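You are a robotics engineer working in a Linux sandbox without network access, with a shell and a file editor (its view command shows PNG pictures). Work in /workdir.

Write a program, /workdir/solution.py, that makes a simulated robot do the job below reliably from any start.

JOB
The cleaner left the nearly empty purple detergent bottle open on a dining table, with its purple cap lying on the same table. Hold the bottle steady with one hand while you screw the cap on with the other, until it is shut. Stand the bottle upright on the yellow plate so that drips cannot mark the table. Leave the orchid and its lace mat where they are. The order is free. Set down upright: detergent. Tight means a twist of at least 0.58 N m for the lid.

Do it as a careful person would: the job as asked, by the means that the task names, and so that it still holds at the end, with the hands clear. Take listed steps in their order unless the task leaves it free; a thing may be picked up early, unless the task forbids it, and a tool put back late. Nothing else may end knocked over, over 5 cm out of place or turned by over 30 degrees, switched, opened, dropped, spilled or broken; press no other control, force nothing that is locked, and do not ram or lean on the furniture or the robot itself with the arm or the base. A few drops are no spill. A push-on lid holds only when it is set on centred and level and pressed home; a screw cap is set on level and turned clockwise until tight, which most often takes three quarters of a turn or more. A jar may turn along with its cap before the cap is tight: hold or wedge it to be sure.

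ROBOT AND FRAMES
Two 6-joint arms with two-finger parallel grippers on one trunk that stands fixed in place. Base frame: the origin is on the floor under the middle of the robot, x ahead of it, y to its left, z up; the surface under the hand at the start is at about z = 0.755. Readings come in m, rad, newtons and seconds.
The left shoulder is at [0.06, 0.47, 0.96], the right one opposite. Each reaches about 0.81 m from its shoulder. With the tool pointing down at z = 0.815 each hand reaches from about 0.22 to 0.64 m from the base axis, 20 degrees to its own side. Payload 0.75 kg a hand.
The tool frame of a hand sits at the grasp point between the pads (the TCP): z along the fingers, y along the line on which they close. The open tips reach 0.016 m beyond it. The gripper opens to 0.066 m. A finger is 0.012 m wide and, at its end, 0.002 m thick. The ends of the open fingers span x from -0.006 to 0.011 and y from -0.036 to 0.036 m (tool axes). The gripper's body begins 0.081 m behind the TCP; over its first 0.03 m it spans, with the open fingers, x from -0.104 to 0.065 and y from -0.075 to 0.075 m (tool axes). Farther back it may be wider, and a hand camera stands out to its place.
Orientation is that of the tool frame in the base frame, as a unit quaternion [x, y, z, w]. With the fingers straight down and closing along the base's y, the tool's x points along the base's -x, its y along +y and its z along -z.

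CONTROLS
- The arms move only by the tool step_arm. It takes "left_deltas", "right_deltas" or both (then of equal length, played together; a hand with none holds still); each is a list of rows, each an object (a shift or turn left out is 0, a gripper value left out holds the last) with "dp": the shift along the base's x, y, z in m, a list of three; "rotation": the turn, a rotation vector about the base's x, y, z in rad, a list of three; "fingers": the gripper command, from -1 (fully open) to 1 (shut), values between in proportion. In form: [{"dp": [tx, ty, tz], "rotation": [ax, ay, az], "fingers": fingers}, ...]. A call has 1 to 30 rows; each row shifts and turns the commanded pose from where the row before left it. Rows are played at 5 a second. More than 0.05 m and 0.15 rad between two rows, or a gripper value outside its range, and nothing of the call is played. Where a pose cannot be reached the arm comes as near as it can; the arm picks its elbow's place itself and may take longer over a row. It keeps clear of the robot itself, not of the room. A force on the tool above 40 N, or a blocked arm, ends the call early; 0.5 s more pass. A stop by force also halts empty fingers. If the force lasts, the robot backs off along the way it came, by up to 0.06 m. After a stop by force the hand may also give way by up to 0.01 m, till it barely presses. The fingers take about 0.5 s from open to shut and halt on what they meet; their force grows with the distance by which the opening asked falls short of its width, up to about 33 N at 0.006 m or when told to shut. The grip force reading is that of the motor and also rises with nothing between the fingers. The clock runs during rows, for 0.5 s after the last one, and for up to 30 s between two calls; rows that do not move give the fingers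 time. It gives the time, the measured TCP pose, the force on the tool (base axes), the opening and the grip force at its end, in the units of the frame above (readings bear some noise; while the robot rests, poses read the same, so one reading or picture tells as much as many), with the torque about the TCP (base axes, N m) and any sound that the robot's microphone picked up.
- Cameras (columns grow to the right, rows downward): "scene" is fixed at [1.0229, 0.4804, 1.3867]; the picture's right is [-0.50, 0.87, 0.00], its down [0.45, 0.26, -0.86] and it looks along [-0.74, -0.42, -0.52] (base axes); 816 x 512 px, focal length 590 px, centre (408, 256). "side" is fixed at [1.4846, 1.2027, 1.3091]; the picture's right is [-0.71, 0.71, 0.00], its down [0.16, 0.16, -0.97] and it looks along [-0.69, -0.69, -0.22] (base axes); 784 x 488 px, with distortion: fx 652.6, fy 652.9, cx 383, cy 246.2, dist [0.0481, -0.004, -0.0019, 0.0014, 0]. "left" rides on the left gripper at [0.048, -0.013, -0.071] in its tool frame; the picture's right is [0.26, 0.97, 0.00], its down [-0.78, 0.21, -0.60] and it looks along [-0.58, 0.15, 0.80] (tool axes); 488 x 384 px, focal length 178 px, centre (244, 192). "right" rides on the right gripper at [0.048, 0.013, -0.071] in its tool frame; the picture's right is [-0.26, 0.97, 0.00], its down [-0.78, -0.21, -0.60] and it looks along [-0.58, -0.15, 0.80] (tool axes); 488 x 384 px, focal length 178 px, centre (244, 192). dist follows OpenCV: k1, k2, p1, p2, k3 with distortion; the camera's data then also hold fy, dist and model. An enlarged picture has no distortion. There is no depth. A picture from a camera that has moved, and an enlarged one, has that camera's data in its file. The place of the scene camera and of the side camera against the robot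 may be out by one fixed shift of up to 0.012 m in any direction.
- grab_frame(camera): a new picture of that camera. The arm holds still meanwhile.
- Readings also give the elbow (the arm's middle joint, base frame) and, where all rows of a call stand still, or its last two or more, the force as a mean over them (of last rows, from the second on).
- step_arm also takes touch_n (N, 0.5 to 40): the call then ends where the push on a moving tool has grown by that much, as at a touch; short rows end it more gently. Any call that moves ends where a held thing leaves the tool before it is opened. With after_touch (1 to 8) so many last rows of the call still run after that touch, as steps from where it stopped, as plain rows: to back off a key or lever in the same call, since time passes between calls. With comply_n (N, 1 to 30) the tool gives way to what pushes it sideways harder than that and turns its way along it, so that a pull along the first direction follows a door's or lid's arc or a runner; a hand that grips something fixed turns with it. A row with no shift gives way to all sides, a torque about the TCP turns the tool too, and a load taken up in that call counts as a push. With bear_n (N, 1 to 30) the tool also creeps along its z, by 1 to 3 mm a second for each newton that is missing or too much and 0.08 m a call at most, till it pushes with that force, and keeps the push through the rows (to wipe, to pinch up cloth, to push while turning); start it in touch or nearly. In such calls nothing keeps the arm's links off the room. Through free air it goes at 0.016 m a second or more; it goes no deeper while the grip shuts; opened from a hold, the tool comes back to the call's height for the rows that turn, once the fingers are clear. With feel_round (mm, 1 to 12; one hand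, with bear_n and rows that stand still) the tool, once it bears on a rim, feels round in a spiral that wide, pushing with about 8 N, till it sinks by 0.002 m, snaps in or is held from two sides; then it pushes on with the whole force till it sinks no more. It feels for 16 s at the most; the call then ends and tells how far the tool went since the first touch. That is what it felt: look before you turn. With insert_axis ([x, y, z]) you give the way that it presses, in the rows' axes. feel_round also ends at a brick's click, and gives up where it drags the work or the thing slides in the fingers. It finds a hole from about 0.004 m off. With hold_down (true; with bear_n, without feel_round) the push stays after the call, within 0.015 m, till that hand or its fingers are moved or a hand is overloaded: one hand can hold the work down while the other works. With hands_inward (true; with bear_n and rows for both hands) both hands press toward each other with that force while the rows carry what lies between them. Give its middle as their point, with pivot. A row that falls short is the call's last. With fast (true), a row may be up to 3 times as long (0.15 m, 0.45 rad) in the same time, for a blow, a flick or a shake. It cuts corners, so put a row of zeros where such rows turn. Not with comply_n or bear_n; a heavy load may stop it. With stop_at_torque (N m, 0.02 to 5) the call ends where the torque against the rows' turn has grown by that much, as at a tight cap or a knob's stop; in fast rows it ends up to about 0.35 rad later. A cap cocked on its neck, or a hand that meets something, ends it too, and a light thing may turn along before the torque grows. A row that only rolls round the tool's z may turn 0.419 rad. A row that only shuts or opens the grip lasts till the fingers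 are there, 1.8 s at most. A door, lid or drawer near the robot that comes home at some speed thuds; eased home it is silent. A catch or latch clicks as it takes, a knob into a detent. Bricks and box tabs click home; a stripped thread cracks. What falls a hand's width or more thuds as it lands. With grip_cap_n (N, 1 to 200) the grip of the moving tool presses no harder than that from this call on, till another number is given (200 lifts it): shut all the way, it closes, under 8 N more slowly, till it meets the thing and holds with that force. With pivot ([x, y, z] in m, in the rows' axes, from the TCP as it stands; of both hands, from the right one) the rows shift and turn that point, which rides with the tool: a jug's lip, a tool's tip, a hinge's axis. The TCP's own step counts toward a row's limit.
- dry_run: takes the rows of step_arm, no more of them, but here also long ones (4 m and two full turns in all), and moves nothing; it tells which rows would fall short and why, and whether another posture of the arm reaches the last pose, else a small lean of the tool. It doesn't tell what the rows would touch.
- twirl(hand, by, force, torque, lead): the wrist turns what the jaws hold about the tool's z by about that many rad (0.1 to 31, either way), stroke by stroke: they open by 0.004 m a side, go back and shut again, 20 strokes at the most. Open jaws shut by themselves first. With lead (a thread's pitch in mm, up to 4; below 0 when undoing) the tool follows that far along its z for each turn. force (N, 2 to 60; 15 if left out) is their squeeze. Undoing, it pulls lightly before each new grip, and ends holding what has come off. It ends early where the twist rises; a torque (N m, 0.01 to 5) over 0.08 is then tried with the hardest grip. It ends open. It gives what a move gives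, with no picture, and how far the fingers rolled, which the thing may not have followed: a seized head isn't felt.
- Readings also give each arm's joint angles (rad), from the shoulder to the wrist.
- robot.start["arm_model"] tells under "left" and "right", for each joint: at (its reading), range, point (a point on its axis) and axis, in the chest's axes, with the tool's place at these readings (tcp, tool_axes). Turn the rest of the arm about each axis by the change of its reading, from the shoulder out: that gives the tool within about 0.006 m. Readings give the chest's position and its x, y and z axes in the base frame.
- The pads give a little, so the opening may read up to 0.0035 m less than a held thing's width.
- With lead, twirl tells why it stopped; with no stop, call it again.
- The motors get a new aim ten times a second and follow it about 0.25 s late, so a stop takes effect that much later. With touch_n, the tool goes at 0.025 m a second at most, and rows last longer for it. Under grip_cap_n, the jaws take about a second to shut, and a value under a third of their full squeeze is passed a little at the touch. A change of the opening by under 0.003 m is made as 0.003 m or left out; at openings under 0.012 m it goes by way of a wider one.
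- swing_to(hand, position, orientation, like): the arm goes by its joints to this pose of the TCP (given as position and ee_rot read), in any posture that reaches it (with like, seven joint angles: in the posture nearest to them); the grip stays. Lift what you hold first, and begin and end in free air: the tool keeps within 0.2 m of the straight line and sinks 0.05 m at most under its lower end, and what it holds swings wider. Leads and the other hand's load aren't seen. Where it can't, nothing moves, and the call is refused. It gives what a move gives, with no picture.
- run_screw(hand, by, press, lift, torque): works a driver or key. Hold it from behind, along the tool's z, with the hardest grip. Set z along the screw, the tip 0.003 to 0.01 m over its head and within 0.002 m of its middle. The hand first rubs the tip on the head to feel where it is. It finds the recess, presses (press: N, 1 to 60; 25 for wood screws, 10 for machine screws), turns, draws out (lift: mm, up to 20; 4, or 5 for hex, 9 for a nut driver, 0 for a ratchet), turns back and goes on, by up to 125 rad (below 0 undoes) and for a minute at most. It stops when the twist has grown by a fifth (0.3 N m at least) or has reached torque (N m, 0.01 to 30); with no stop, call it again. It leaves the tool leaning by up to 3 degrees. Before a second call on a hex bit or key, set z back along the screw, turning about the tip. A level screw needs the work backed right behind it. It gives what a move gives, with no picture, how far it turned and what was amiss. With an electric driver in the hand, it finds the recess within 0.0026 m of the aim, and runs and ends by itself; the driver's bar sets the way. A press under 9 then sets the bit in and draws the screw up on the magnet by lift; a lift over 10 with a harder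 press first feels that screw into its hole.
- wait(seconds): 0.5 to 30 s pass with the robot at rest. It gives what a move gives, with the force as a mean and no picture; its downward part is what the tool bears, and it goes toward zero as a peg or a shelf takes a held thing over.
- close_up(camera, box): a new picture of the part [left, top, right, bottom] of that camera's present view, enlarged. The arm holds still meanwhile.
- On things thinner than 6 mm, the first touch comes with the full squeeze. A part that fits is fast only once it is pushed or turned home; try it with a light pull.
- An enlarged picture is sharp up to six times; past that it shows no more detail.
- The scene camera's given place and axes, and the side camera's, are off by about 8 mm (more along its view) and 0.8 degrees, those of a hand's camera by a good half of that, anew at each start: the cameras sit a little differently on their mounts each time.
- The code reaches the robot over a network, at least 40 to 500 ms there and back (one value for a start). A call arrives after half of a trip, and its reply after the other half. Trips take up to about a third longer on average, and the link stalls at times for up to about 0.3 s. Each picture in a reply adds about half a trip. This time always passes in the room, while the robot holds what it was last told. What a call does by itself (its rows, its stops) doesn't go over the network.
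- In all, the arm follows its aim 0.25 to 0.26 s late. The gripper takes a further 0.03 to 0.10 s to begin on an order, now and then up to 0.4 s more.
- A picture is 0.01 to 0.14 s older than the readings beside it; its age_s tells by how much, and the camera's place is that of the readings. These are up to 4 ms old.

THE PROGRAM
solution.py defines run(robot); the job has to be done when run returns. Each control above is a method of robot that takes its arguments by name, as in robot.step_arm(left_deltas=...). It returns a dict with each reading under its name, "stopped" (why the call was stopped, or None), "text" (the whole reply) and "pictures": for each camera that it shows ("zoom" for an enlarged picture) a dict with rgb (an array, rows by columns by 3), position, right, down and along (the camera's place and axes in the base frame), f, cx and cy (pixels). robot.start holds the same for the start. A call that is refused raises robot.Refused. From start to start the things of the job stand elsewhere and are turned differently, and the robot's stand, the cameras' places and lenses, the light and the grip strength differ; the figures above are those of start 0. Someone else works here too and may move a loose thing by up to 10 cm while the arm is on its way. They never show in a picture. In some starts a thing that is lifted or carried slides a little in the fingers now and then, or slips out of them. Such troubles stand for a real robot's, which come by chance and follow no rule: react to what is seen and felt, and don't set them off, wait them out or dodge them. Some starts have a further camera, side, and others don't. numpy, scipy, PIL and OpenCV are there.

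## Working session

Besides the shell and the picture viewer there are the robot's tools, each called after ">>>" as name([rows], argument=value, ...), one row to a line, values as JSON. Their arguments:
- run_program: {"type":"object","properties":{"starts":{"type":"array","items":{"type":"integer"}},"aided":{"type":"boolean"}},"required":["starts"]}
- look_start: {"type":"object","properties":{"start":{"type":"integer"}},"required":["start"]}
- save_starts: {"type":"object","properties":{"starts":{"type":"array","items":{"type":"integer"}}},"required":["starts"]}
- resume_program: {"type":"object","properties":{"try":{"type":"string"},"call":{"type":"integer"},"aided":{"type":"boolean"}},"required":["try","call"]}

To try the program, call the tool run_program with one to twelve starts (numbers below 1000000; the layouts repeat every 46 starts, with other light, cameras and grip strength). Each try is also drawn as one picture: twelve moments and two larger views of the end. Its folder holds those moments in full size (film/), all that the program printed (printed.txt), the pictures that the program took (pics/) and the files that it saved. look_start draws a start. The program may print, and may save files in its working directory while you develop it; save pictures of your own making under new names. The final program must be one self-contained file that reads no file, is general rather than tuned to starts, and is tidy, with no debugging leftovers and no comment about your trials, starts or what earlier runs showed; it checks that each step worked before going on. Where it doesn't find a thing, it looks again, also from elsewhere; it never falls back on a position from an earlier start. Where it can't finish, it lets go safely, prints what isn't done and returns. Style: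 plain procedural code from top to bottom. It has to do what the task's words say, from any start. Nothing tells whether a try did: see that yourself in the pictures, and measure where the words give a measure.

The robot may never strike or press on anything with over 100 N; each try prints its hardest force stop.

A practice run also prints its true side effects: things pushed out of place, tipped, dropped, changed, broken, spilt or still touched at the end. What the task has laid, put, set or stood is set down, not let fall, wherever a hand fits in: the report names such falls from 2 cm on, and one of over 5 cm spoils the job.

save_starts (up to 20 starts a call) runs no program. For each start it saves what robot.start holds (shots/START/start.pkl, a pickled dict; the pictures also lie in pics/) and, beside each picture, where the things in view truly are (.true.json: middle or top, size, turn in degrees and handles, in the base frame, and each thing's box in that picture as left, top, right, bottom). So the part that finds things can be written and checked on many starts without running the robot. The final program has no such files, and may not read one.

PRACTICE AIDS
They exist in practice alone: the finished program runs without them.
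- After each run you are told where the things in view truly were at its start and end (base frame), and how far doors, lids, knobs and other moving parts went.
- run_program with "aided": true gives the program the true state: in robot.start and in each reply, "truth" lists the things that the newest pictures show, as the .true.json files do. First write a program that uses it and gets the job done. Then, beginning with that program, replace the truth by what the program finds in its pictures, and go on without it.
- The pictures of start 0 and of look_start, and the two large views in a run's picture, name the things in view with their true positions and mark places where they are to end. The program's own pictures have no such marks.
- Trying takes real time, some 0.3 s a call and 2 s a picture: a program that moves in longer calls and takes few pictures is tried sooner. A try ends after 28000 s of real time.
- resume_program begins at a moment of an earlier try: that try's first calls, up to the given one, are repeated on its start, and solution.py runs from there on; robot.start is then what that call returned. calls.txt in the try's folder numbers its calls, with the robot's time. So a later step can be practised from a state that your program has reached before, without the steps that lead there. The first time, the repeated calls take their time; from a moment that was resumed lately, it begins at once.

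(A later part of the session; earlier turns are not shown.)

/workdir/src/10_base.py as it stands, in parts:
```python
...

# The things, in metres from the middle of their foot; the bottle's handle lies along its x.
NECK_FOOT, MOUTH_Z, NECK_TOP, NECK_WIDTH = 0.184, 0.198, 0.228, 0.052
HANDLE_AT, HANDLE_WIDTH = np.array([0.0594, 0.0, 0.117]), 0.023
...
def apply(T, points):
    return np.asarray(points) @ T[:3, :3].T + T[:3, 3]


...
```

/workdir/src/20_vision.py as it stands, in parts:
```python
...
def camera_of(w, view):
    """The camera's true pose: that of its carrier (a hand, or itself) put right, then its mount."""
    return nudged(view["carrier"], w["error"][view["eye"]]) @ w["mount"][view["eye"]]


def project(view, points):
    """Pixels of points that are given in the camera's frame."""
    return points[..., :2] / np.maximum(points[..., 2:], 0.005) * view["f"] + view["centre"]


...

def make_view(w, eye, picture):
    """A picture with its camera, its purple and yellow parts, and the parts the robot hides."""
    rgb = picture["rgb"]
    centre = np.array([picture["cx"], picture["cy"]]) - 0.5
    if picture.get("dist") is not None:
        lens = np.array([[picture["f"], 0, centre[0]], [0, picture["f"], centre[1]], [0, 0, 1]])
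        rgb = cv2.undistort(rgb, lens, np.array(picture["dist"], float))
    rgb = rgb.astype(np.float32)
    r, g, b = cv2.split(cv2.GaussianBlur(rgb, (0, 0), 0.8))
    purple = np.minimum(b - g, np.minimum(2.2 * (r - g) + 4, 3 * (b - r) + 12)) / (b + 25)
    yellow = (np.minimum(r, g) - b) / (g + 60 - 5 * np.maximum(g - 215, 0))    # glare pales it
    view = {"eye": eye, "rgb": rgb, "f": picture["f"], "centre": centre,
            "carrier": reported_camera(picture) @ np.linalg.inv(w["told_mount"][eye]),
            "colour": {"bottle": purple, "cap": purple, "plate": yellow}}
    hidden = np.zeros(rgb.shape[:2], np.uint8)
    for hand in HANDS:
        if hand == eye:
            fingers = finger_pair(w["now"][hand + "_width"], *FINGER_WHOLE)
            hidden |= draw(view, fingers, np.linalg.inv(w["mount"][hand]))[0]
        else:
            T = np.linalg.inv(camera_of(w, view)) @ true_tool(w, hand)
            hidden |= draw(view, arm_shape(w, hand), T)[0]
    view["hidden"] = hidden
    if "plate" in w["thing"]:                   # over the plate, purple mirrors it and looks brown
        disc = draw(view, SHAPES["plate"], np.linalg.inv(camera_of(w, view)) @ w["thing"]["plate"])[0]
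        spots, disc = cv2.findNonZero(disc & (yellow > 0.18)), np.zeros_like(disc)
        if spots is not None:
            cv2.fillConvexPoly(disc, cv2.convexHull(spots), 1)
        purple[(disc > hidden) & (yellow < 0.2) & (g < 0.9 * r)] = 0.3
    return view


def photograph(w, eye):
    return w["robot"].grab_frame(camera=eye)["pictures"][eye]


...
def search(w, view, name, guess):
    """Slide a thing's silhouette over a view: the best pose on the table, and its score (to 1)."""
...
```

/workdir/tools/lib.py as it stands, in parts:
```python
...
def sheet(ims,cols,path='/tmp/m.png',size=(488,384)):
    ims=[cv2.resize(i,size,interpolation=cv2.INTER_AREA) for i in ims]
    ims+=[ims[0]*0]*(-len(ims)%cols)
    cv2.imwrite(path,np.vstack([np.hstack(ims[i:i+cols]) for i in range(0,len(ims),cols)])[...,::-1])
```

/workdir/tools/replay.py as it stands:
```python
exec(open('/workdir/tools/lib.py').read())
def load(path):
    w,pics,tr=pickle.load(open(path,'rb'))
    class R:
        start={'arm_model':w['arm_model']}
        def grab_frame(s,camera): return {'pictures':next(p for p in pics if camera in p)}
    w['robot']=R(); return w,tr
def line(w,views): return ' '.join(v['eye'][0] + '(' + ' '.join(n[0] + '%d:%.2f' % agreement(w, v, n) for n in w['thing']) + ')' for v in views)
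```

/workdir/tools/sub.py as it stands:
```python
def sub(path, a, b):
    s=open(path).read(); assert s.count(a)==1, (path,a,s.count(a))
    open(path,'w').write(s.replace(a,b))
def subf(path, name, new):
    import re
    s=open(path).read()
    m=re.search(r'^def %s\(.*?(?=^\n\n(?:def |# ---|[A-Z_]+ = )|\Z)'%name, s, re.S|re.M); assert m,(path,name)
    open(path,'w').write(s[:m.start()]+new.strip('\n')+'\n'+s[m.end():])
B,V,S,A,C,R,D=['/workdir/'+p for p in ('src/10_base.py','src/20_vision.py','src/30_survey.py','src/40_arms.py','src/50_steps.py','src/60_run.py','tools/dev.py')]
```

View /tmp/m.png

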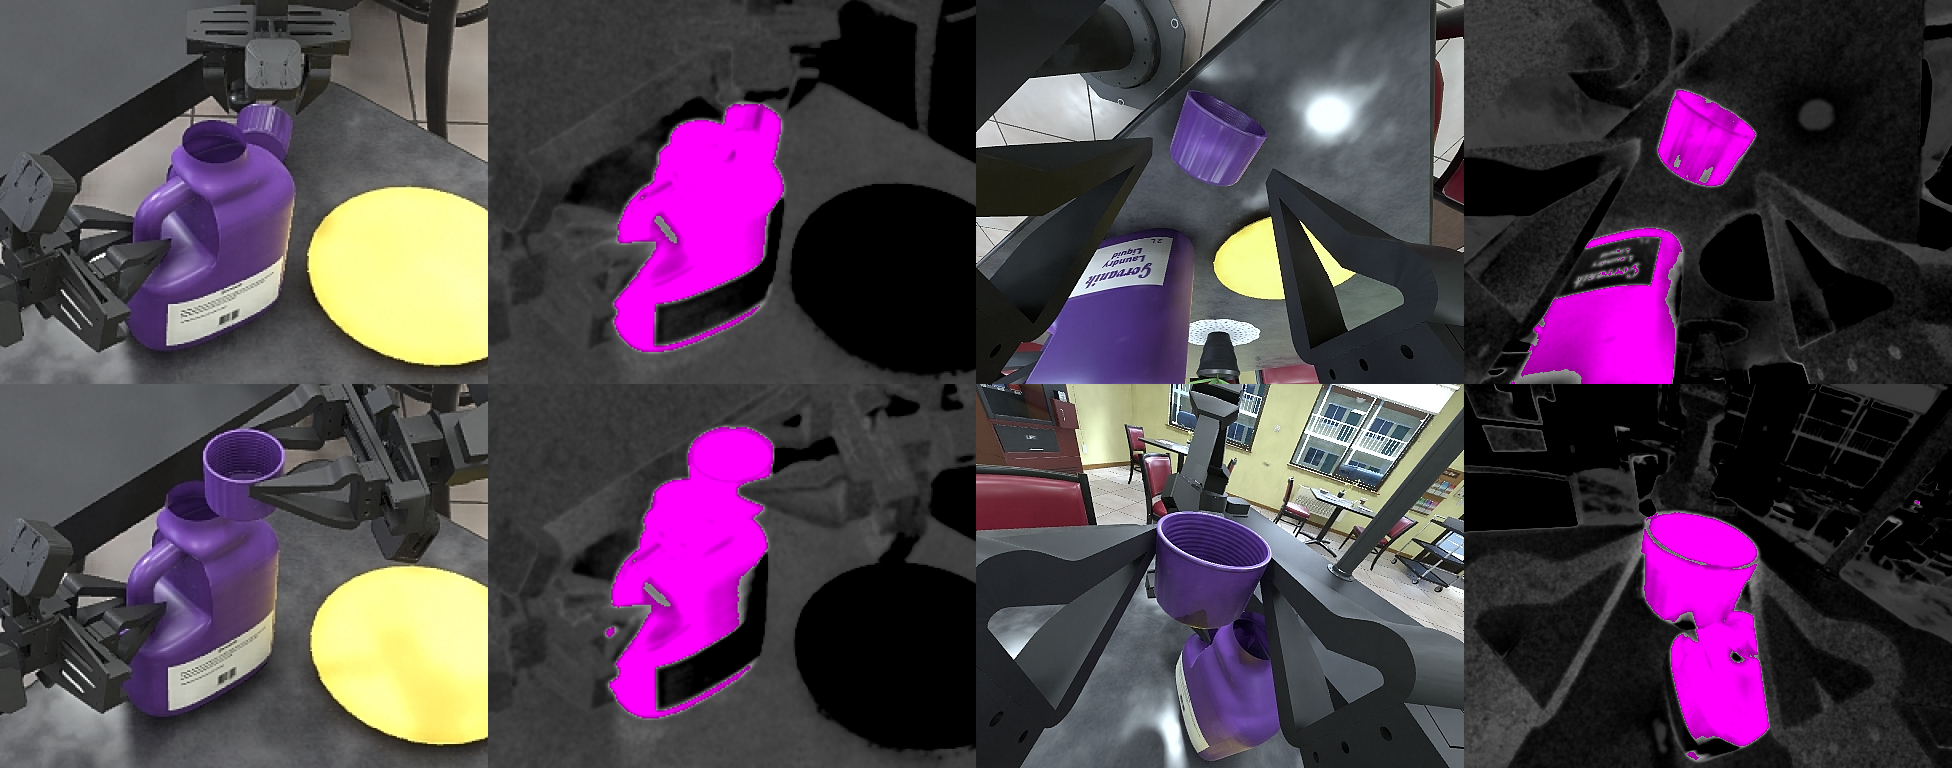

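```bash
cd /workdir && grep -E "^LOOK|STEP|REL|RESULT|ANEW" runs/017_start18/dev.txt | sed -E "s/ +/ /g; s/'//g" | awk '/STEP put_cap_on/{f=1} f' | head -42 | cut -c1-200; cat > /tmp/a.py <<'E'
exec(open('/workdir/tools/replay.py').read())
ims=[]
for n in (30,34):
    w,tr=load('/workdir/runs/017_start18/bad%02d.pkl'%n)
    for eye in ('scene','left'):
        v=make_view(w,eye,photograph(w,eye))
        rgb=v['rgb'].astype(np.uint8); p=v['colour']['cap']
        m=np.dstack([np.clip(p*500+60,0,255)]*3).astype(np.uint8); m[p>0.18,1]=0
        if eye=='scene':
            c=project(v,apply(np.linalg.inv(camera_of(w,v)),apply(w['thing']['bottle'],(0,0,.2)))).astype(int)
            sl=(slice(max(c[1]-80,0),c[1]+70),slice(c[0]-90,c[0]+100)); rgb=rgb[sl]; m=m[sl]
        ims+=[rgb,m]
sheet(ims,4)
E
python3 /tmp/a.py
```

```text
STEP put_cap_on
LOOK 24 reach_for seen [bottle, cap, plate] sighted [left, scene] held [] s(c90:0.93 p268:1.00 b153:0.67) l(c99:0.95 p251:1.00 b119:0.88)
LOOK 25 reach_for seen [bottle, cap, plate] sighted [left, scene] held [] s(c90:0.92 p263:1.00 b151:0.70) l(c147:0.95 p276:1.00 b79:1.00)
LOOK 26 reach_for seen [bottle, cap, plate] sighted [left, scene] held [] s(c57:0.88 p193:1.00 b149:0.70) l(c206:0.94 p202:1.00 b32:1.00)
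LOOK 27 reach_for seen [bottle, cap, plate] sighted [left, scene] held [] s(c32:0.84 p187:1.00 b148:0.70) l(c220:0.95 p191:1.00 b29:1.00)
 RESULT reach_for True
 RESULT pinch True
 ANEW
LOOK 28 look_closely seen [bottle, cap, plate] sighted [left, scene] held [cap] s(c35:0.91 p266:1.00 b151:0.70) l(c147:0.48 p23:1.00 b245:0.73)
 REL cap on neck [32.1 -4.4 57.3] lean [-2.7 -1.1] cap in hand [-1.2 -0.2 31.6] [-0.5 2. ] tool lean [-1.7 -3.4]
LOOK 29 zoom seen [bottle, cap, plate] sighted [left, scene] held [cap] s(c187:1.00 p0:0.00 b445:0.91) l(c139:0.49 p23:1.00 b245:0.73)
 ANEW
LOOK 30 look_closely seen [bottle, plate] sighted [left, scene] held [cap] s(c15:0.60 p265:1.00 b137:0.66) l(c119:0.49 p0:0.00 b189:0.82)
 REL cap on neck [ 2. -1.7 10.2] lean [ 0.6 -1. ] cap in hand [-0.9 -0.2 31.6] [-0.2 1.4] tool lean [ 1.5 -2.4]
LOOK 31 zoom seen [bottle, plate] sighted [left, scene] held [cap] s(c107:1.00 p0:0.00 b381:0.91) l(c122:0.46 p0:0.00 b187:0.78)
 ANEW
LOOK 32 look_closely seen [bottle, cap, plate] sighted [left, scene] held [cap] s(c16:0.62 p266:1.00 b138:0.66) l(c120:0.57 p0:0.00 b180:0.81)
 REL cap on neck [ 1.1 -0.7 7. ] lean [ 0.2 -0.6] cap in hand [-1.2 -0.1 31.7] [-0.2 0.8] tool lean [ 0.8 -1.5]
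LOOK 33 zoom seen [bottle, cap, plate] sighted [left, scene] held [cap] s(c110:0.95 p0:0.00 b383:0.92) l(c123:0.58 p0:0.00 b186:0.78)
 ANEW
LOOK 34 look_closely seen [bottle, plate] sighted [left, scene] held [cap] s(c14:0.71 p268:1.00 b135:0.67) l(c118:0.56 p0:0.00 b186:0.81)
 REL cap on neck [0.5 0.1 4.3] lean [ 0.1 -0.6] cap in hand [-1.2 -0. 31.7] [-0.1 0.2] tool lean [ 0.5 -1.1]
LOOK 35 zoom seen [bottle, plate] sighted [left, scene] held [cap] s(c110:0.90 p0:0.00 b380:0.92) l(c115:0.51 p0:0.00 b186:0.81)
 RESULT line_up False
 ANEW
LOOK 36 look_closely seen [bottle, cap, plate] sighted [left, scene] held [cap] s(c32:0.34 p268:1.00 b139:0.68) l(c193:0.64 p15:0.93 b221:0.72)
 REL cap on neck [47. -9.9 49.4] lean [-31.2 -4.9] cap in hand [-12.2 -8.9 28.9] [27.6 14.6] tool lean [-0.2 0.8]
LOOK 37 zoom seen [bottle, cap, plate] sighted [left, scene] held [cap] s(c166:0.36 p0:0.00 b419:0.93) l(c192:0.63 p15:0.93 b219:0.71)
LOOK 38 look_closely seen [bottle, cap, plate] sighted [left, scene] held [cap] s(c27:0.33 p266:1.00 b115:0.61) l(c243:0.84 p157:0.99 b36:0.83)
 REL cap on neck [ 3.2 -1.7 8. ] lean [ 0.8 -0.9] cap in hand [-12. -9.7 27.8] [28.5 14.2] tool lean [32.3 3.6]
LOOK 39 zoom seen [bottle, cap, plate] sighted [left, scene] held [cap] s(c142:0.46 p0:0.00 b272:0.91) l(c249:0.85 p157:0.99 b37:0.86)
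LOOK 40 look_closely seen [bottle, cap, plate] sighted [left, scene] held [cap] s(c23:0.22 p267:1.00 b114:0.64) l(c245:0.82 p154:0.99 b32:0.94)
 REL cap on neck [ 3.2 -1.2 7.8] lean [-1. -0.8] cap in hand [-12.5 -9.7 27.3] [29.6 14.2] tool lean [31.8 3.6]
LOOK 41 zoom seen [bottle, cap, plate] sighted [left, scene] held [cap] s(c131:0.41 p0:0.00 b290:0.90) l(c251:0.84 p155:0.99 b33:0.88)
 ANEW
LOOK 42 look_closely seen [bottle, cap, plate] sighted [left, scene] held [cap] s(c30:0.43 p266:1.00 b116:0.60) l(c241:0.83 p158:1.00 b36:0.64)
 REL cap on neck [ 0.6 -0.6 8.4] lean [-1.4 -0.4] cap in hand [-12.9 -9.6 27. ] [30.3 14.1] tool lean [31.8 4.6]
LOOK 43 zoom seen [bottle, cap, plate] sighted [left, scene] held [cap] s(c143:0.44 p0:0.00 b300:0.90) l(c239:0.83 p159:0.99 b32:0.62)
 ANEW
LOOK 44 look_closely seen [bottle, cap, plate] sighted [left, scene] held [cap] s(c33:0.45 p264:1.00 b116:0.63) l(c225:0.81 p167:1.00 b39:0.72)
 REL cap on neck [ 0.4 1.2 10.4] lean [-1. 0.3] cap in hand [-13.1 -8.8 26.8] [31. 14.4] tool lean [32.9 5.6]
LOOK 45 zoom seen [bottle, cap, plate] sighted [left, scene] held [cap] s(c157:0.50 p0:0.00 b296:0.91) l(c224:0.81 p167:1.00 b40:0.75)
```

View /tmp/m.png

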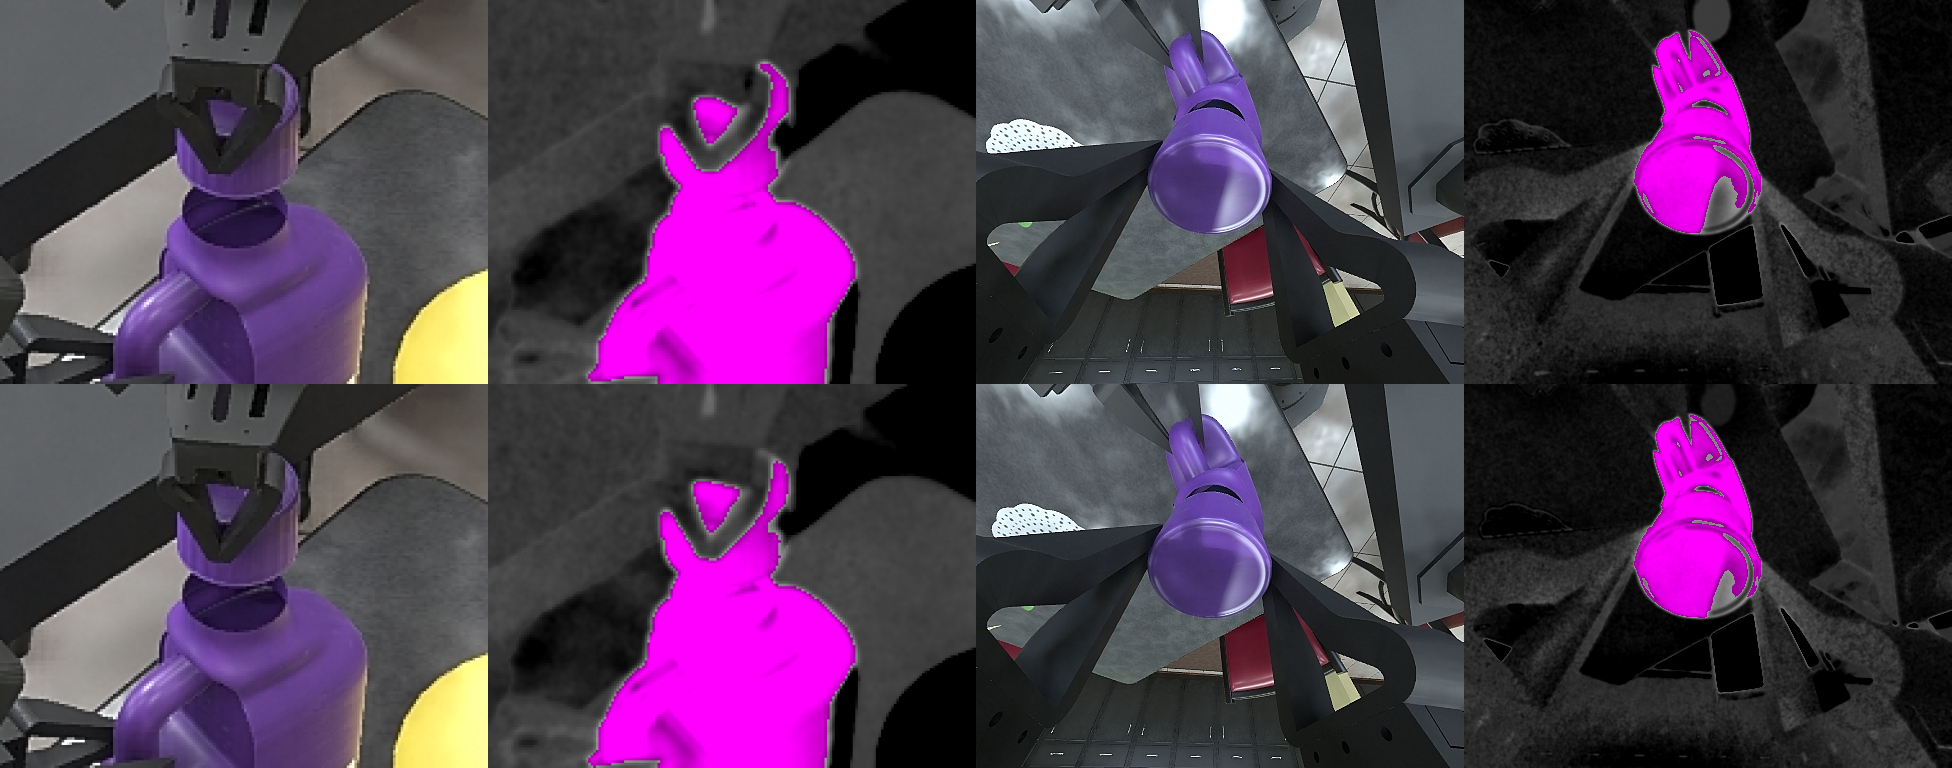

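```bash
cd /workdir && df -h . | tail -1; ls runs/017_start18/pics | head -8; ls runs/017_start18/pics | wc -l; head -5 runs/017_start18/calls.txt | cut -c1-200; cat > /tmp/a.py <<'E'
exec(open('/workdir/tools/replay.py').read())
w,tr=load('/workdir/runs/017_start18/bad30.pkl')
v=make_view(w,'left',photograph(w,'left')); rgb=v['rgb'].astype(int)
for y in (190,215,228): print(y,[tuple(int(c) for c in rgb[y,x]) for x in range(236,298,4)])
print('table',[tuple(int(c) for c in rgb[y,x]) for y,x in ((15,250),(30,260),(45,262),(60,270),(80,285),(178,365),(185,355),(140,50),(150,90))])
E
python3 /tmp/a.py; for d in runs/017_start*; do echo -n "$(basename $d): "; grep -E "^LOOK .* (look_closely|zoom)" $d/dev.txt | grep -oE "l\([^)]*\)" | grep -oE "c[0-9]+:[0-9.]+" | sed 's/.*://' | sort -n | awk '{a[NR]=$1} END{print a[1],a[int(NR/2)+1],a[NR]}'; done
```

```text
/dev/vda        252G  4.2G   77G   6% /
000_left.json
000_left.png
000_right.json
000_right.png
000_scene.json
000_scene.png
000_side.json
000_side.png
726
1 3.9 s step_arm
2 7.3 s step_arm
3 7.4 s grab_frame
4 7.5 s grab_frame
5 7.6 s grab_frame
190 [(73, 51, 114), (75, 54, 118), (77, 57, 122), (103, 90, 145), (141, 136, 181), (156, 152, 197), (152, 145, 195), (139, 130, 182), (131, 118, 177), (124, 109, 171), (119, 102, 168), (115, 97, 166), (142, 133, 187), (218, 220, 255), (104, 89, 151), (11, 7, 29)]
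215 [(78, 56, 124), (102, 86, 146), (139, 133, 181), (168, 165, 210), (170, 167, 212), (160, 156, 203), (151, 144, 194), (141, 132, 184), (129, 119, 172), (162, 160, 202), (195, 201, 233), (77, 65, 116), (80, 82, 97), (30, 32, 36), (30, 32, 36), (31, 33, 37)]
228 [(92, 77, 136), (151, 148, 190), (226, 227, 255), (244, 251, 255), (190, 194, 225), (194, 195, 230), (98, 94, 137), (125, 122, 156), (94, 100, 107), (87, 94, 99), (94, 102, 105), (60, 56, 56), (79, 35, 44), (49, 29, 37), (36, 37, 42), (37, 39, 42)]
table [(255, 255, 255), (254, 254, 255), (173, 186, 196), (96, 104, 110), (76, 82, 88), (135, 139, 136), (71, 74, 73), (240, 255, 255), (48, 54, 59)]
017_start10: 0.51 0.79 1.00
017_start11: 0.64 0.81 1.00
017_start12: 0.98 1.00 1.00
017_start13: 0.74 0.83 1.00
017_start14: 0.79 0.82 0.98
017_start15: 0.79 0.95 1.00
017_start16: 0.82 0.93 1.00
017_start17: 0.91 1.00 1.00
017_start18: 0.46 0.87 1.00
017_start4: 0.93 1.00 1.00
017_start7: 0.86 0.91 0.98
017_start8: 0.73 0.88 0.91
```

```bash
cd /workdir && for s in 10 14; do echo "== $s"; grep -E "STEP|REL|RESULT (line|seat)|bear_n': [58]|TEXT.*(sank|felt|went)" runs/017_start$s/dev.txt | sed -E "s/ +/ /g; s/'//g" | awk '/STEP put_cap_on/{f=1} /STEP screw_cap/{f=0} f' | grep -B1 -A7 "line_up True" | cut -c1-215; done
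```

```text
== 10
 REL cap on neck [ 0.2 -0.2 5.7] lean [-0.1 0.2] cap in hand [-0.6 0.4 32.2] [-2.6 0.1] tool lean [-1.9 -1.5]
 RESULT line_up True
 #167 step_arm left 15 [0 0 0] {bear_n: 5} t 247.2 p [ 364.1 95.3 1016.6] F [ 11.6 -16.2 14.3] M [0.44, 0.38, 0.04] w 0.0554 32.8 
 #168 step_arm left 15 [0 0 0] {bear_n: 8, feel_round: 3} t 264.4 p [ 369. 94.8 1015.3] F [-13.2 18. 8.6] M [0.06, 0.47, -0.05] w 0.0558 33.0 
 TEXT the left tool went since the first touch: [0.0049, -0.0004, -0.0013]
 #169 step_arm left 15 [0 0 0] {bear_n: 5} t 268.3 p [ 369.9 93.8 1015.5] F [ 1.9 -3.3 24. ] M [0.74, 1.01, 0.07] w 0.0558 32.9 
 REL cap on neck [ 3.1 -0. 0.2] lean [-1.6 1.3] cap in hand [-0.9 0.8 31.6] [-2.5 -1.2] tool lean [-3.8 0.5]
 RESULT seat False
STEP put_cap_on
--
 REL cap on neck [-0.3 -1. 4.8] lean [0.2 0.3] cap in hand [-0. 0.7 34.6] [-1.3 0. ] tool lean [-0.8 -0.5]
 RESULT line_up True
 #253 step_arm left 15 [0 0 0] {bear_n: 5} t 388.1 p [ 365.3 95. 1018.5] F [ 11.5 -15.9 15.3] M [0.42, 0.36, 0.06] w 0.0554 33.3 
 #254 step_arm left 15 [0 0 0] {bear_n: 8, feel_round: 3} t 393.1 p [365.5 94.5 995.7] F [-5. 7.5 -4.6] M [-0.26, -0.21, -0.03] w 0.0554 33.5 STOP stopped in row 15 (left hand): it sank and bears again, or is held f
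 TEXT the left tool went since the first touch: [0.0004, -0.0001, -0.0224]
 #255 step_arm left 15 [0 0 0] {bear_n: 5} t 397.0 p [366.5 93.9 994.5] F [ 2.5 -5.1 9. ] M [0.3, 0.39, 0.07] w 0.0554 33.0 
 REL cap on neck [ 0.1 -0.2 -23.4] lean [-2.3 -0.1] cap in hand [-1.3 1.4 34.2] [ 1. -1.6] tool lean [-2.2 1.8]
 RESULT seat False
STEP put_cap_on
--
 REL cap on neck [ 0.1 -0.8 5.7] lean [0.1 0. ] cap in hand [ 0.3 0.3 33.3] [0.9 0.2] tool lean [0.9 0.4]
 RESULT line_up True
 #320 step_arm left 15 [0 0 0] {bear_n: 5} t 503.4 p [ 367.5 95.6 1016.3] F [ 12.7 -17.6 13.9] M [0.41, 0.41, -0.02] w 0.0558 32.3 
 #321 step_arm left 15 [0 0 0] {bear_n: 8, feel_round: 3} t 516.1 p [366.1 97.8 980.7] F [ 0.9 -1.6 0.8] M [0.06, 0.06, 0.0] w 0.0564 33.0 STOP stopped in row 15 (left hand): it sank and bears again, or is held from
 TEXT the left tool went since the first touch: [-0.0009, 0.0029, -0.0356]
 REL cap on neck [ 0.8 -0.4 -33.9] lean [-3.8 2.4] cap in hand [-0.6 1.4 31.6] [ 2.2 -0.8] tool lean [-2.5 4.7]
 RESULT seat True
== 14
 REL cap on neck [-0.1 -0.4 4.9] lean [-0.2 -0.4] cap in hand [ 0.1 -0.2 30.5] [ 1.2 -0.4] tool lean [0.6 1.1]
 RESULT line_up True
 #172 step_arm left 15 [0 0 0] {bear_n: 5} t 184.5 p [ 386.7 140.9 1012.2] F [ 10.3 -11.6 10.8] M [0.29, 0.44, 0.03] w 0.0559 30.5 
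 #173 step_arm left 15 [0 0 0] {bear_n: 8, feel_round: 3} t 193.9 p [ 393.4 140.9 1004.3] F [ 4.8 -4.2 5.3] M [0.24, 0.3, -0.06] w 0.0556 30.1 STOP stopped in row 15 (left hand): it sank and bears again, or is held 
 TEXT the left tool went since the first touch: [0.0068, 0.0002, -0.0078]
 #174 step_arm left 15 [0 0 0] {bear_n: 5} t 197.6 p [ 394.6 140.6 1003.8] F [ 9.9 -10. 15.1] M [0.45, 0.16, -0.1] w 0.0556 30.5 
 REL cap on neck [ 0.8 0.3 -7.7] lean [-2.7 4.4] cap in hand [ 2.1 -0.6 30.4] [-0.8 -1.4] tool lean [-3.3 4.7]
 RESULT seat False
STEP put_cap_on
--
 REL cap on neck [ 0.5 -0.1 3.4] lean [ 0.1 -0.2] cap in hand [ 2.5 -0.4 32. ] [ 0.8 -0.2] tool lean [1.4 0.8]
 RESULT line_up True
 #223 step_arm left 15 [0 0 0] {bear_n: 5} t 269.8 p [390. 141.6 980. ] F [ 12.4 -14.5 10.6] M [0.93, 0.65, 0.04] w 0.0562 32.7 
 REL cap on neck [ -1.7 -1. -34.3] lean [-0.3 -0.5] cap in hand [ 2.5 -0.4 32.1] [ 0.9 -0.6] tool lean [0.7 1.2]
 RESULT seat True
```

```bash
cd /workdir && for s in 4; do echo "== $s"; grep -E "twist|RESULT tighten|torque grew" runs/017_start$s/dev.txt | sed -E "s/ +/ /g; s/'//g; s/rF.*cap/cap/; s/.*(STOP.{22}).*/\1/" | cut -c1-130 | awk 'NR<=32 || /RESULT|STOP/'; done; echo == 15;  grep -E "twist|RESULT tighten|torque grew" runs/017_start15/dev.txt | sed -E "s/ +/ /g; s/'//g; s/rF.*cap/cap/; s/.*(STOP.{22}).*/\1/; s/right.*cap/cap/" | cut -c1-130 | tr '\n' ';' | sed 's/twist//g; s/ +/ /g' | cut -c1-2200; echo; echo == 11; grep -E "twist|RESULT (tighten|seat)|stop_at_torque|REL" runs/017_start11/dev.txt | sed -E "s/ +/ /g; s/'//g" | grep -B1 -A9 "seat True" | cut -c1-230
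```

```text
== 4
 twist 0.10 j7 -1.22 right [416.2 59.7 876.5] 0.0204 left [405.2 122.2 982.5] 0.057 cap 131.0 bottle -95.0 0
 twist 0.09 j7 -1.80 right [416.4 59.5 876.5] 0.0204 left [405.3 121.9 982.1] 0.057 cap 97.0 bottle -95.0 0
STOP stopped in row 27 (le
 twist 0.07 j7 0.17 right [415. 60.8 876.3] 0.0202 left [406.2 122.3 981.3] 0.057 cap -49.0 bottle -95.0 0
 twist 0.45 j7 0.17 right [414.8 60.9 876.4] 0.0202 left [406.4 122.5 981.3] 0.057 cap -49.0 bottle -95.0 0
 twist 0.51 j7 0.14 right [413.4 61.9 876.5] 0.0201 left [406.8 123.1 981.3] 0.057 cap -51.0 bottle -97.0 0
 twist 0.57 j7 0.12 right [412.6 62.6 876.7] 0.0201 left [407. 123.3 981.4] 0.057 cap -52.0 bottle -98.0 0
 twist 0.55 j7 0.08 right [411.6 62.6 877.1] 0.0201 left [407.2 123.5 981.6] 0.057 cap -54.0 bottle -99.0 1
 twist 0.59 j7 0.06 right [411.3 62.6 877.9] 0.0201 left [407.6 124.1 981.5] 0.057 cap -55.0 bottle -100.0 1
 twist 0.69 j7 0.04 right [411.8 62.2 878.1] 0.0201 left [407.5 124.1 981.6] 0.057 cap -55.0 bottle -99.0 1
 twist 0.71 j7 0.02 right [412.4 61.9 878.4] 0.0201 left [407.5 123.9 981.7] 0.057 cap -56.0 bottle -99.0 1
 twist 0.74 j7 -0.01 right [413.9 61.6 878.9] 0.0201 left [407.7 124.1 981.9] 0.057 cap -57.0 bottle -99.0 2
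 twist 0.71 j7 -0.03 right [414.6 61.2 878.5] 0.0201 left [407.9 123.7 981.8] 0.057 cap -58.0 bottle -100.0 1
 twist 0.35 j7 -0.08 right [415.2 60.5 878.1] 0.0201 left [406.8 123.7 982. ] 0.0564 cap -57.0 bottle -99.0 2
 twist 0.51 j7 -0.10 right [415.7 60.2 877.5] 0.0201 left [406.5 123.4 982. ] 0.0563 cap -57.0 bottle -99.0 2
 twist 0.39 j7 -0.13 right [415.8 60.2 877.4] 0.0201 left [405.4 123.6 982.3] 0.0561 cap -57.0 bottle -99.0 2
 twist 0.56 j7 -0.15 right [416.1 59.9 877.2] 0.0201 left [405.5 123.3 982.4] 0.0559 cap -58.0 bottle -100.0 2
 twist 0.57 j7 -0.18 right [416.4 59.9 876.9] 0.0202 left [406.2 122.9 982.6] 0.0559 cap -59.0 bottle -101.0 2
 twist 0.65 j7 -0.20 right [416.1 59.8 876.7] 0.0202 left [406.5 122.5 982.8] 0.0559 cap -59.0 bottle -101.0 2
 twist 0.64 j7 -0.23 right [415.8 60.3 876.4] 0.0202 left [406.8 122.6 983. ] 0.0559 cap -61.0 bottle -103.0 2
 twist 0.67 j7 -0.26 right [415. 60.6 876.5] 0.0202 left [407. 122.7 983.1] 0.0559 cap -62.0 bottle -104.0 3
 twist 0.68 j7 -0.29 right [414.2 60.8 876.5] 0.0202 left [406.8 122.8 983.2] 0.0559 cap -63.0 bottle -105.0 3
 twist 0.68 j7 -0.32 right [413.3 61.7 876.6] 0.0202 left [406.3 123.4 983.6] 0.0559 cap -64.0 bottle -106.0 3
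 twist 0.73 j7 -0.35 right [412.6 62.1 876.7] 0.0202 left [406.5 123.7 983.6] 0.0559 cap -65.0 bottle -107.0 3
 twist 0.70 j7 -0.37 right [412. 62.1 876.5] 0.0202 left [406. 123.2 984.2] 0.0561 cap -65.0 bottle -107.0 3
 twist 0.81 j7 -0.39 right [412.3 62.1 876.4] 0.0202 left [406.3 123. 984.3] 0.0561 cap -65.0 bottle -107.0 3
 twist 0.79 j7 -0.43 right [413. 61.9 876.2] 0.0202 left [406.5 122.9 984.3] 0.0559 cap -65.0 bottle -107.0 3
 twist 0.68 j7 -0.46 right [413.7 61.9 876.2] 0.0202 left [406.8 123.1 984.4] 0.0556 cap -65.0 bottle -107.0 4
 twist 0.42 j7 -0.51 right [414.4 61.1 875.9] 0.0202 left [407.3 123.3 985. ] 0.0547 cap -65.0 bottle -107.0 4
 twist 0.62 j7 -0.52 right [414.6 61.2 875.9] 0.0202 left [407.3 123.5 985.2] 0.0546 cap -65.0 bottle -107.0 4
 twist 0.75 j7 -0.54 right [414.6 61.1 875.9] 0.0202 left [407.5 123.6 985.3] 0.0544 cap -65.0 bottle -107.0 4
 twist 0.90 j7 -0.56 right [414.8 60.9 875.8] 0.0202 left [407.8 123.6 985.3] 0.0542 cap -65.0 bottle -107.0 4
 RESULT tighten False
STOP stopped in row 3 (lef
 RESULT tighten False
STOP stopped in row 3 (lef
 RESULT tighten True
== 15
  0.10 j7 -1.33 cap 121.0 bottle -97.0 1;  0.09 j7 -1.80 cap 93.0 bottle -97.0 1;STOP stopped in row 22 (le;  -0.12 j7 0.62 cap -22.0 bottle -96.0 0;  0.26 j7 0.62 cap -22.0 bottle -96.0 0;  0.51 j7 0.60 cap -23.0 bottle -98.0 0;  0.57 j7 0.57 cap -25.0 bottle -99.0 1;  0.59 j7 0.55 cap -26.0 bottle -101.0 1;  0.56 j7 0.53 cap -27.0 bottle -102.0 1;  0.65 j7 0.50 cap -29.0 bottle -103.0 1;  0.74 j7 0.48 cap -29.0 bottle -102.0 1;  0.77 j7 0.46 cap -30.0 bottle -102.0 1;  0.80 j7 0.43 cap -32.0 bottle -102.0 2;  0.82 j7 0.41 cap -32.0 bottle -102.0 2;  0.76 j7 0.38 cap -32.0 bottle -103.0 2;  0.73 j7 0.35 cap -33.0 bottle -103.0 2;  0.46 j7 0.30 cap -33.0 bottle -103.0 2;  0.47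 j7 0.27 cap -33.0 bottle -103.0 2;  0.45 j7 0.24 cap -33.0 bottle -103.0 3;  0.45 j7 0.21 cap -33.0 bottle -104.0 2;  0.61 j7 0.19 cap -34.0 bottle -105.0 2;  0.60 j7 0.16 cap -36.0 bottle -106.0 2;  0.59 j7 0.13 cap -36.0 bottle -107.0 2;  0.62 j7 0.10 cap -38.0 bottle -108.0 2;  0.67 j7 0.07 cap -38.0 bottle -109.0 2;  0.73 j7 0.04 cap -39.0 bottle -109.0 2;  0.73 j7 0.01 cap -39.0 bottle -109.0 2;  0.48 j7 -0.03 cap -39.0 bottle -109.0 2;  0.64 j7 -0.05 cap -39.0 bottle -109.0 2;  0.37 j7 -0.09 cap -39.0 bottle -109.0 2;  0.55 j7 -0.11 cap -39.0 bottle -110.0 2;  0.67 j7 -0.13 cap -40.0 bottle -110.0 2;  0.56 j7 -0.18 cap -41.0 bottle -111.0 1;  0.19 j7 -0.18 cap -41.0 bottle -111.0 1; RESULT tighten False;STOP stopped in row 3 (lef;  0.02 j7 2.58 cap -44.0 bottle -112.0 0;  0.45 j7 2.57 cap -44.0 bottle -113.0 0;  0.49 j7 2.54 cap -45.0 bottle -114.0 0;  0.62 j7 2.52 cap -47.0 bottle -115.0 0;  0.75 j7 2.50 cap -48.0 bottle -116.0 0;  0.79 j7 2.47 cap -49.0 bottle -118.0 0;  0.73 j7 2.44 cap -50.0 bottle -119.0 1;  0.71 j7 2.42 cap -51.0 bottle -120.0 1;  0.89 j7 2.40 cap -52.0 bottle -121.0 1;  0.83 j7 2.40 cap -52.0 bottle -121.0 1;  0.53 j7 2.36 cap -54.0 bottle -122.0 1;  0.09 j7 2.36 cap -54.0 bottle -122.0 1; RESULT tighten True;

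== 11
 REL cap on neck [ -0.9 -1. -32.2] lean [-3.9 3.1] cap in hand [-0.2 0.8 28.4] [-2.2 -2.7] tool lean [-6.6 3.5]
 RESULT seat True
 #196 step_arm left 29 [0. 0. 0.] {stop_at_torque: 0.3, bear_n: 4} t 211.1 p [434.4 159.7 979.8] F [1.5 1. 0.4] M [-0.04, -0.02, -0.03] w 0.0575 33.0 STOP stopped in row 22 (left hand): the torque grew by the amount asked; the com
 #198 step_arm left 29 [0. 0. 0.] {stop_at_torque: 0.3, bear_n: 4} t 218.2 p [430.2 154.3 981.6] F [ 2.3 0.4 -0.7] M [-0.21, -0.35, -0.06] w 0.0561 28.1 STOP stopped in row 4 (left hand): the torque grew by the amount asked; the c
 #200 step_arm left 29 [0. 0. 0.] {stop_at_torque: 0.3, bear_n: 4} t 227.9 p [431.7 152.3 972.7] F [-9.9 10.1 7.9] M [-0.92, 0.29, 0.13] w 0.056 28.1 
 twist 0.20 j7 -0.26 right [436.5 96.2 866. ] 0.0197 left [431.5 152.3 972.6] 0.056 rF [-0.6 -3.1 0.8] cap 175.0 bottle -90.0 1
 #204 step_arm left 17 [0. 0. 0.] {stop_at_torque: 0.3, bear_n: 4} t 235.1 p [433.1 152.6 970.6] F [ 8.4 -6.3 9. ] M [0.06, 0.33, 0.13] w 0.0564 29.6 
 twist 0.06 j7 -1.80 right [435.7 97. 866.6] 0.0197 left [432.9 152.8 970.5] 0.0563 rF [-1.6 -1.1 0.5] cap 84.0 bottle -90.0 1
 #248 step_arm left 29 [0. 0. 0.] {stop_at_torque: 0.3, bear_n: 4} t 275.2 p [433. 152.4 981.9] F [ 1.7 0. -0.2] M [-0.1, -0.09, -0.56] w 0.056 32.8 STOP stopped in row 19 (left hand): the torque grew by the amount asked; the comm
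 twist -0.15 j7 0.96 right [435.1 97.4 867. ] 0.0196 left [433. 152.6 981.9] 0.056 rF [-1.4 -0.7 0.3] cap -11.0 bottle -90.0 1
 twist 0.22 j7 0.95 right [434.7 97.6 867. ] 0.0196 left [432.7 152.7 981.9] 0.056 rF [ 2.1 2.7 -1.3] cap -12.0 bottle -90.0 1
```

```bash
cd /workdir && cat > tools/jumps.py <<'E'
import re,sys,glob,numpy as np
for d in sorted(sum((glob.glob(f'/workdir/runs/{n}_start*') for n in sys.argv[1:]),[])):
    last={};held=prev='';out=[];first=None
    try: L=open(d+'/dev.txt').read().split('\n')
    except: continue
    for l in L:
        if l.startswith('LOOK'): prev=held; held=re.search(r'held \[(.*?)\]',l).group(1); n=l.split()[1]
        m=re.match(r'\s+(bottle|cap|plate) \[(.*?)\](.*true \[(.*?)\])?',l)
        if m:
            p=np.array((m.group(4) or m.group(2)).split(),float); k=m.group(1)
            if k in last and k not in held+prev and np.linalg.norm(p-last[k])>15: out.append(f'{k}@{n}:{np.round(p-last[k])}')
            last[k]=p
    c=[re.search(r'cap in hand \[(.*?)\]',l).group(1).split() for l in L if 'cap in hand' in l]
    print(d.split('/')[-1],*out[:6], '| cap z in hand', (min(float(x[2]) for x in c),max(float(x[2]) for x in c)) if c else '')
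E
python3 tools/jumps.py 015 016 017
```

```text
015_start0 bottle@35:[17. -6.  1.] | cap z in hand (31.4, 32.4)
015_start2 bottle@38:[ 25. -11.   1.] | cap z in hand (29.9, 30.5)
015_start9 bottle@36:[15. -6.  1.] | cap z in hand (28.9, 29.8)
016_start0 | cap z in hand (29.8, 30.4)
016_start1 bottle@32:[15. -7.  1.] | cap z in hand (31.0, 31.6)
016_start3 bottle@39:[16. -6.  1.] | cap z in hand (30.7, 31.9)
016_start4 bottle@53:[ 17. -21.   2.] bottle@58:[  4. -16.   2.] bottle@61:[ 13. -10.  -4.] | cap z in hand (33.7, 34.9)
016_start5 bottle@48:[ 25. -18.   1.] | cap z in hand (31.6, 33.3)
016_start6 | cap z in hand (28.9, 33.0)
017_start10 | cap z in hand (30.7, 34.6)
017_start11 | cap z in hand (28.4, 29.3)
017_start12 | cap z in hand (31.6, 32.4)
017_start13 | cap z in hand (31.0, 31.6)
017_start14 | cap z in hand (30.1, 32.1)
017_start15 bottle@69:[15. -7.  0.] bottle@78:[11. 12.  0.] | cap z in hand (31.9, 32.9)
017_start16 | cap z in hand (29.5, 30.3)
017_start17 | cap z in hand (29.2, 30.9)
017_start18 cap@71:[ -73.  138. -221.] bottle@119:[-24.   8.   2.] bottle@125:[-32.   5.   2.] bottle@131:[20. -3. -4.] | cap z in hand (8.0, 31.7)
017_start4 bottle@59:[15.  9.  0.] | cap z in hand (32.0, 32.4)
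017_start7 | cap z in hand (30.7, 31.5)
017_start8 | cap z in hand (28.1, 29.1)
```

```bash
cd /workdir && cp -r src src_017 && cat > /tmp/e.py <<'E'
exec(open('/workdir/tools/sub.py').read())
sub(V,'''def make_view(w, eye, picture):''','''def colours_of(rgb):
    """How purple and how yellow each pixel is; above COLOURED it counts as such."""
    r, g, b = cv2.split(cv2.GaussianBlur(rgb, (0, 0), 0.8))
    purple = np.minimum(b - g, np.minimum(2.2 * (r - g) + 4, 3 * (b - r) + 12)) / (b + 25)
    beside = cv2.dilate(purple, np.ones((25, 25))) > 1.5 * COLOURED           # glare pales both colours
    purple[beside & (b > 120) & (b - np.maximum(r, g) > 0.1 * (b + 25))] = 1.1 * COLOURED
    enclosed = cv2.morphologyEx(purple, cv2.MORPH_CLOSE, np.ones((7, 7))) > COLOURED
    purple[enclosed & (b > 120) & (purple < COLOURED)] = 1.1 * COLOURED
    yellow = (np.minimum(r, g) - b) / (g + 60 - 5 * np.maximum(g - 215, 0))
    return purple, yellow


def make_view(w, eye, picture):''')
sub(V,'''    r, g, b = cv2.split(cv2.GaussianBlur(rgb, (0, 0), 0.8))
    purple = np.minimum(b - g, np.minimum(2.2 * (r - g) + 4, 3 * (b - r) + 12)) / (b + 25)
    yellow = (np.minimum(r, g) - b) / (g + 60 - 5 * np.maximum(g - 215, 0))    # glare pales it
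''','''    purple, yellow = colours_of(rgb)
''')
sub(V,'''        purple[(disc > hidden) & (yellow < 0.2) & (g < 0.9 * r)] = 0.3''','''        red, green, _ = cv2.split(cv2.GaussianBlur(rgb, (0, 0), 0.8))
        purple[(disc > hidden) & (yellow < 0.2) & (green < 0.9 * red)] = 0.3''')
s=open(V).read().replace('> 0.18','> COLOURED'); open(V,'w').write(s)
sub(B,'''
# The things, in metres''','''COLOURED = 0.18

# The things, in metres''')
E
python3 /tmp/e.py; cat > /tmp/a.py <<'E'
exec(open('/workdir/tools/replay.py').read())
ims=[]
for p,eye in (('017_start18/bad30','left'),('017_start18/bad34','left'),('017_start18/bad79','left'),('017_start18/bad79','scene')):
    w,tr=load('/workdir/runs/%s.pkl'%p)
    v=make_view(w,eye,photograph(w,eye))
    rgb=v['rgb'].astype(np.uint8); q=v['colour']['cap']
    m=rgb.copy(); m[q>0.18]=(255,0,255); ims+=[m]
for p in glob.glob('/workdir/runs/017_start1[0367]/bad*.pkl')[:8]:
    w,tr=load(p)
    v=make_view(w,'left',photograph(w,'left')); m=v['rgb'].astype(np.uint8); m[v['colour']['cap']>0.18]=(255,0,255); ims+=[m]; print(p)
sheet(ims,4)
E
python3 /tmp/a.py
```

```text
/workdir/runs/017_start10/bad08.pkl
/workdir/runs/017_start10/bad07.pkl
/workdir/runs/017_start16/bad07.pkl
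/workdir/runs/017_start13/bad42.pkl
/workdir/runs/017_start13/bad31.pkl
/workdir/runs/017_start13/bad30.pkl
/workdir/runs/017_start13/bad43.pkl
/workdir/runs/017_start17/bad52.pkl
```

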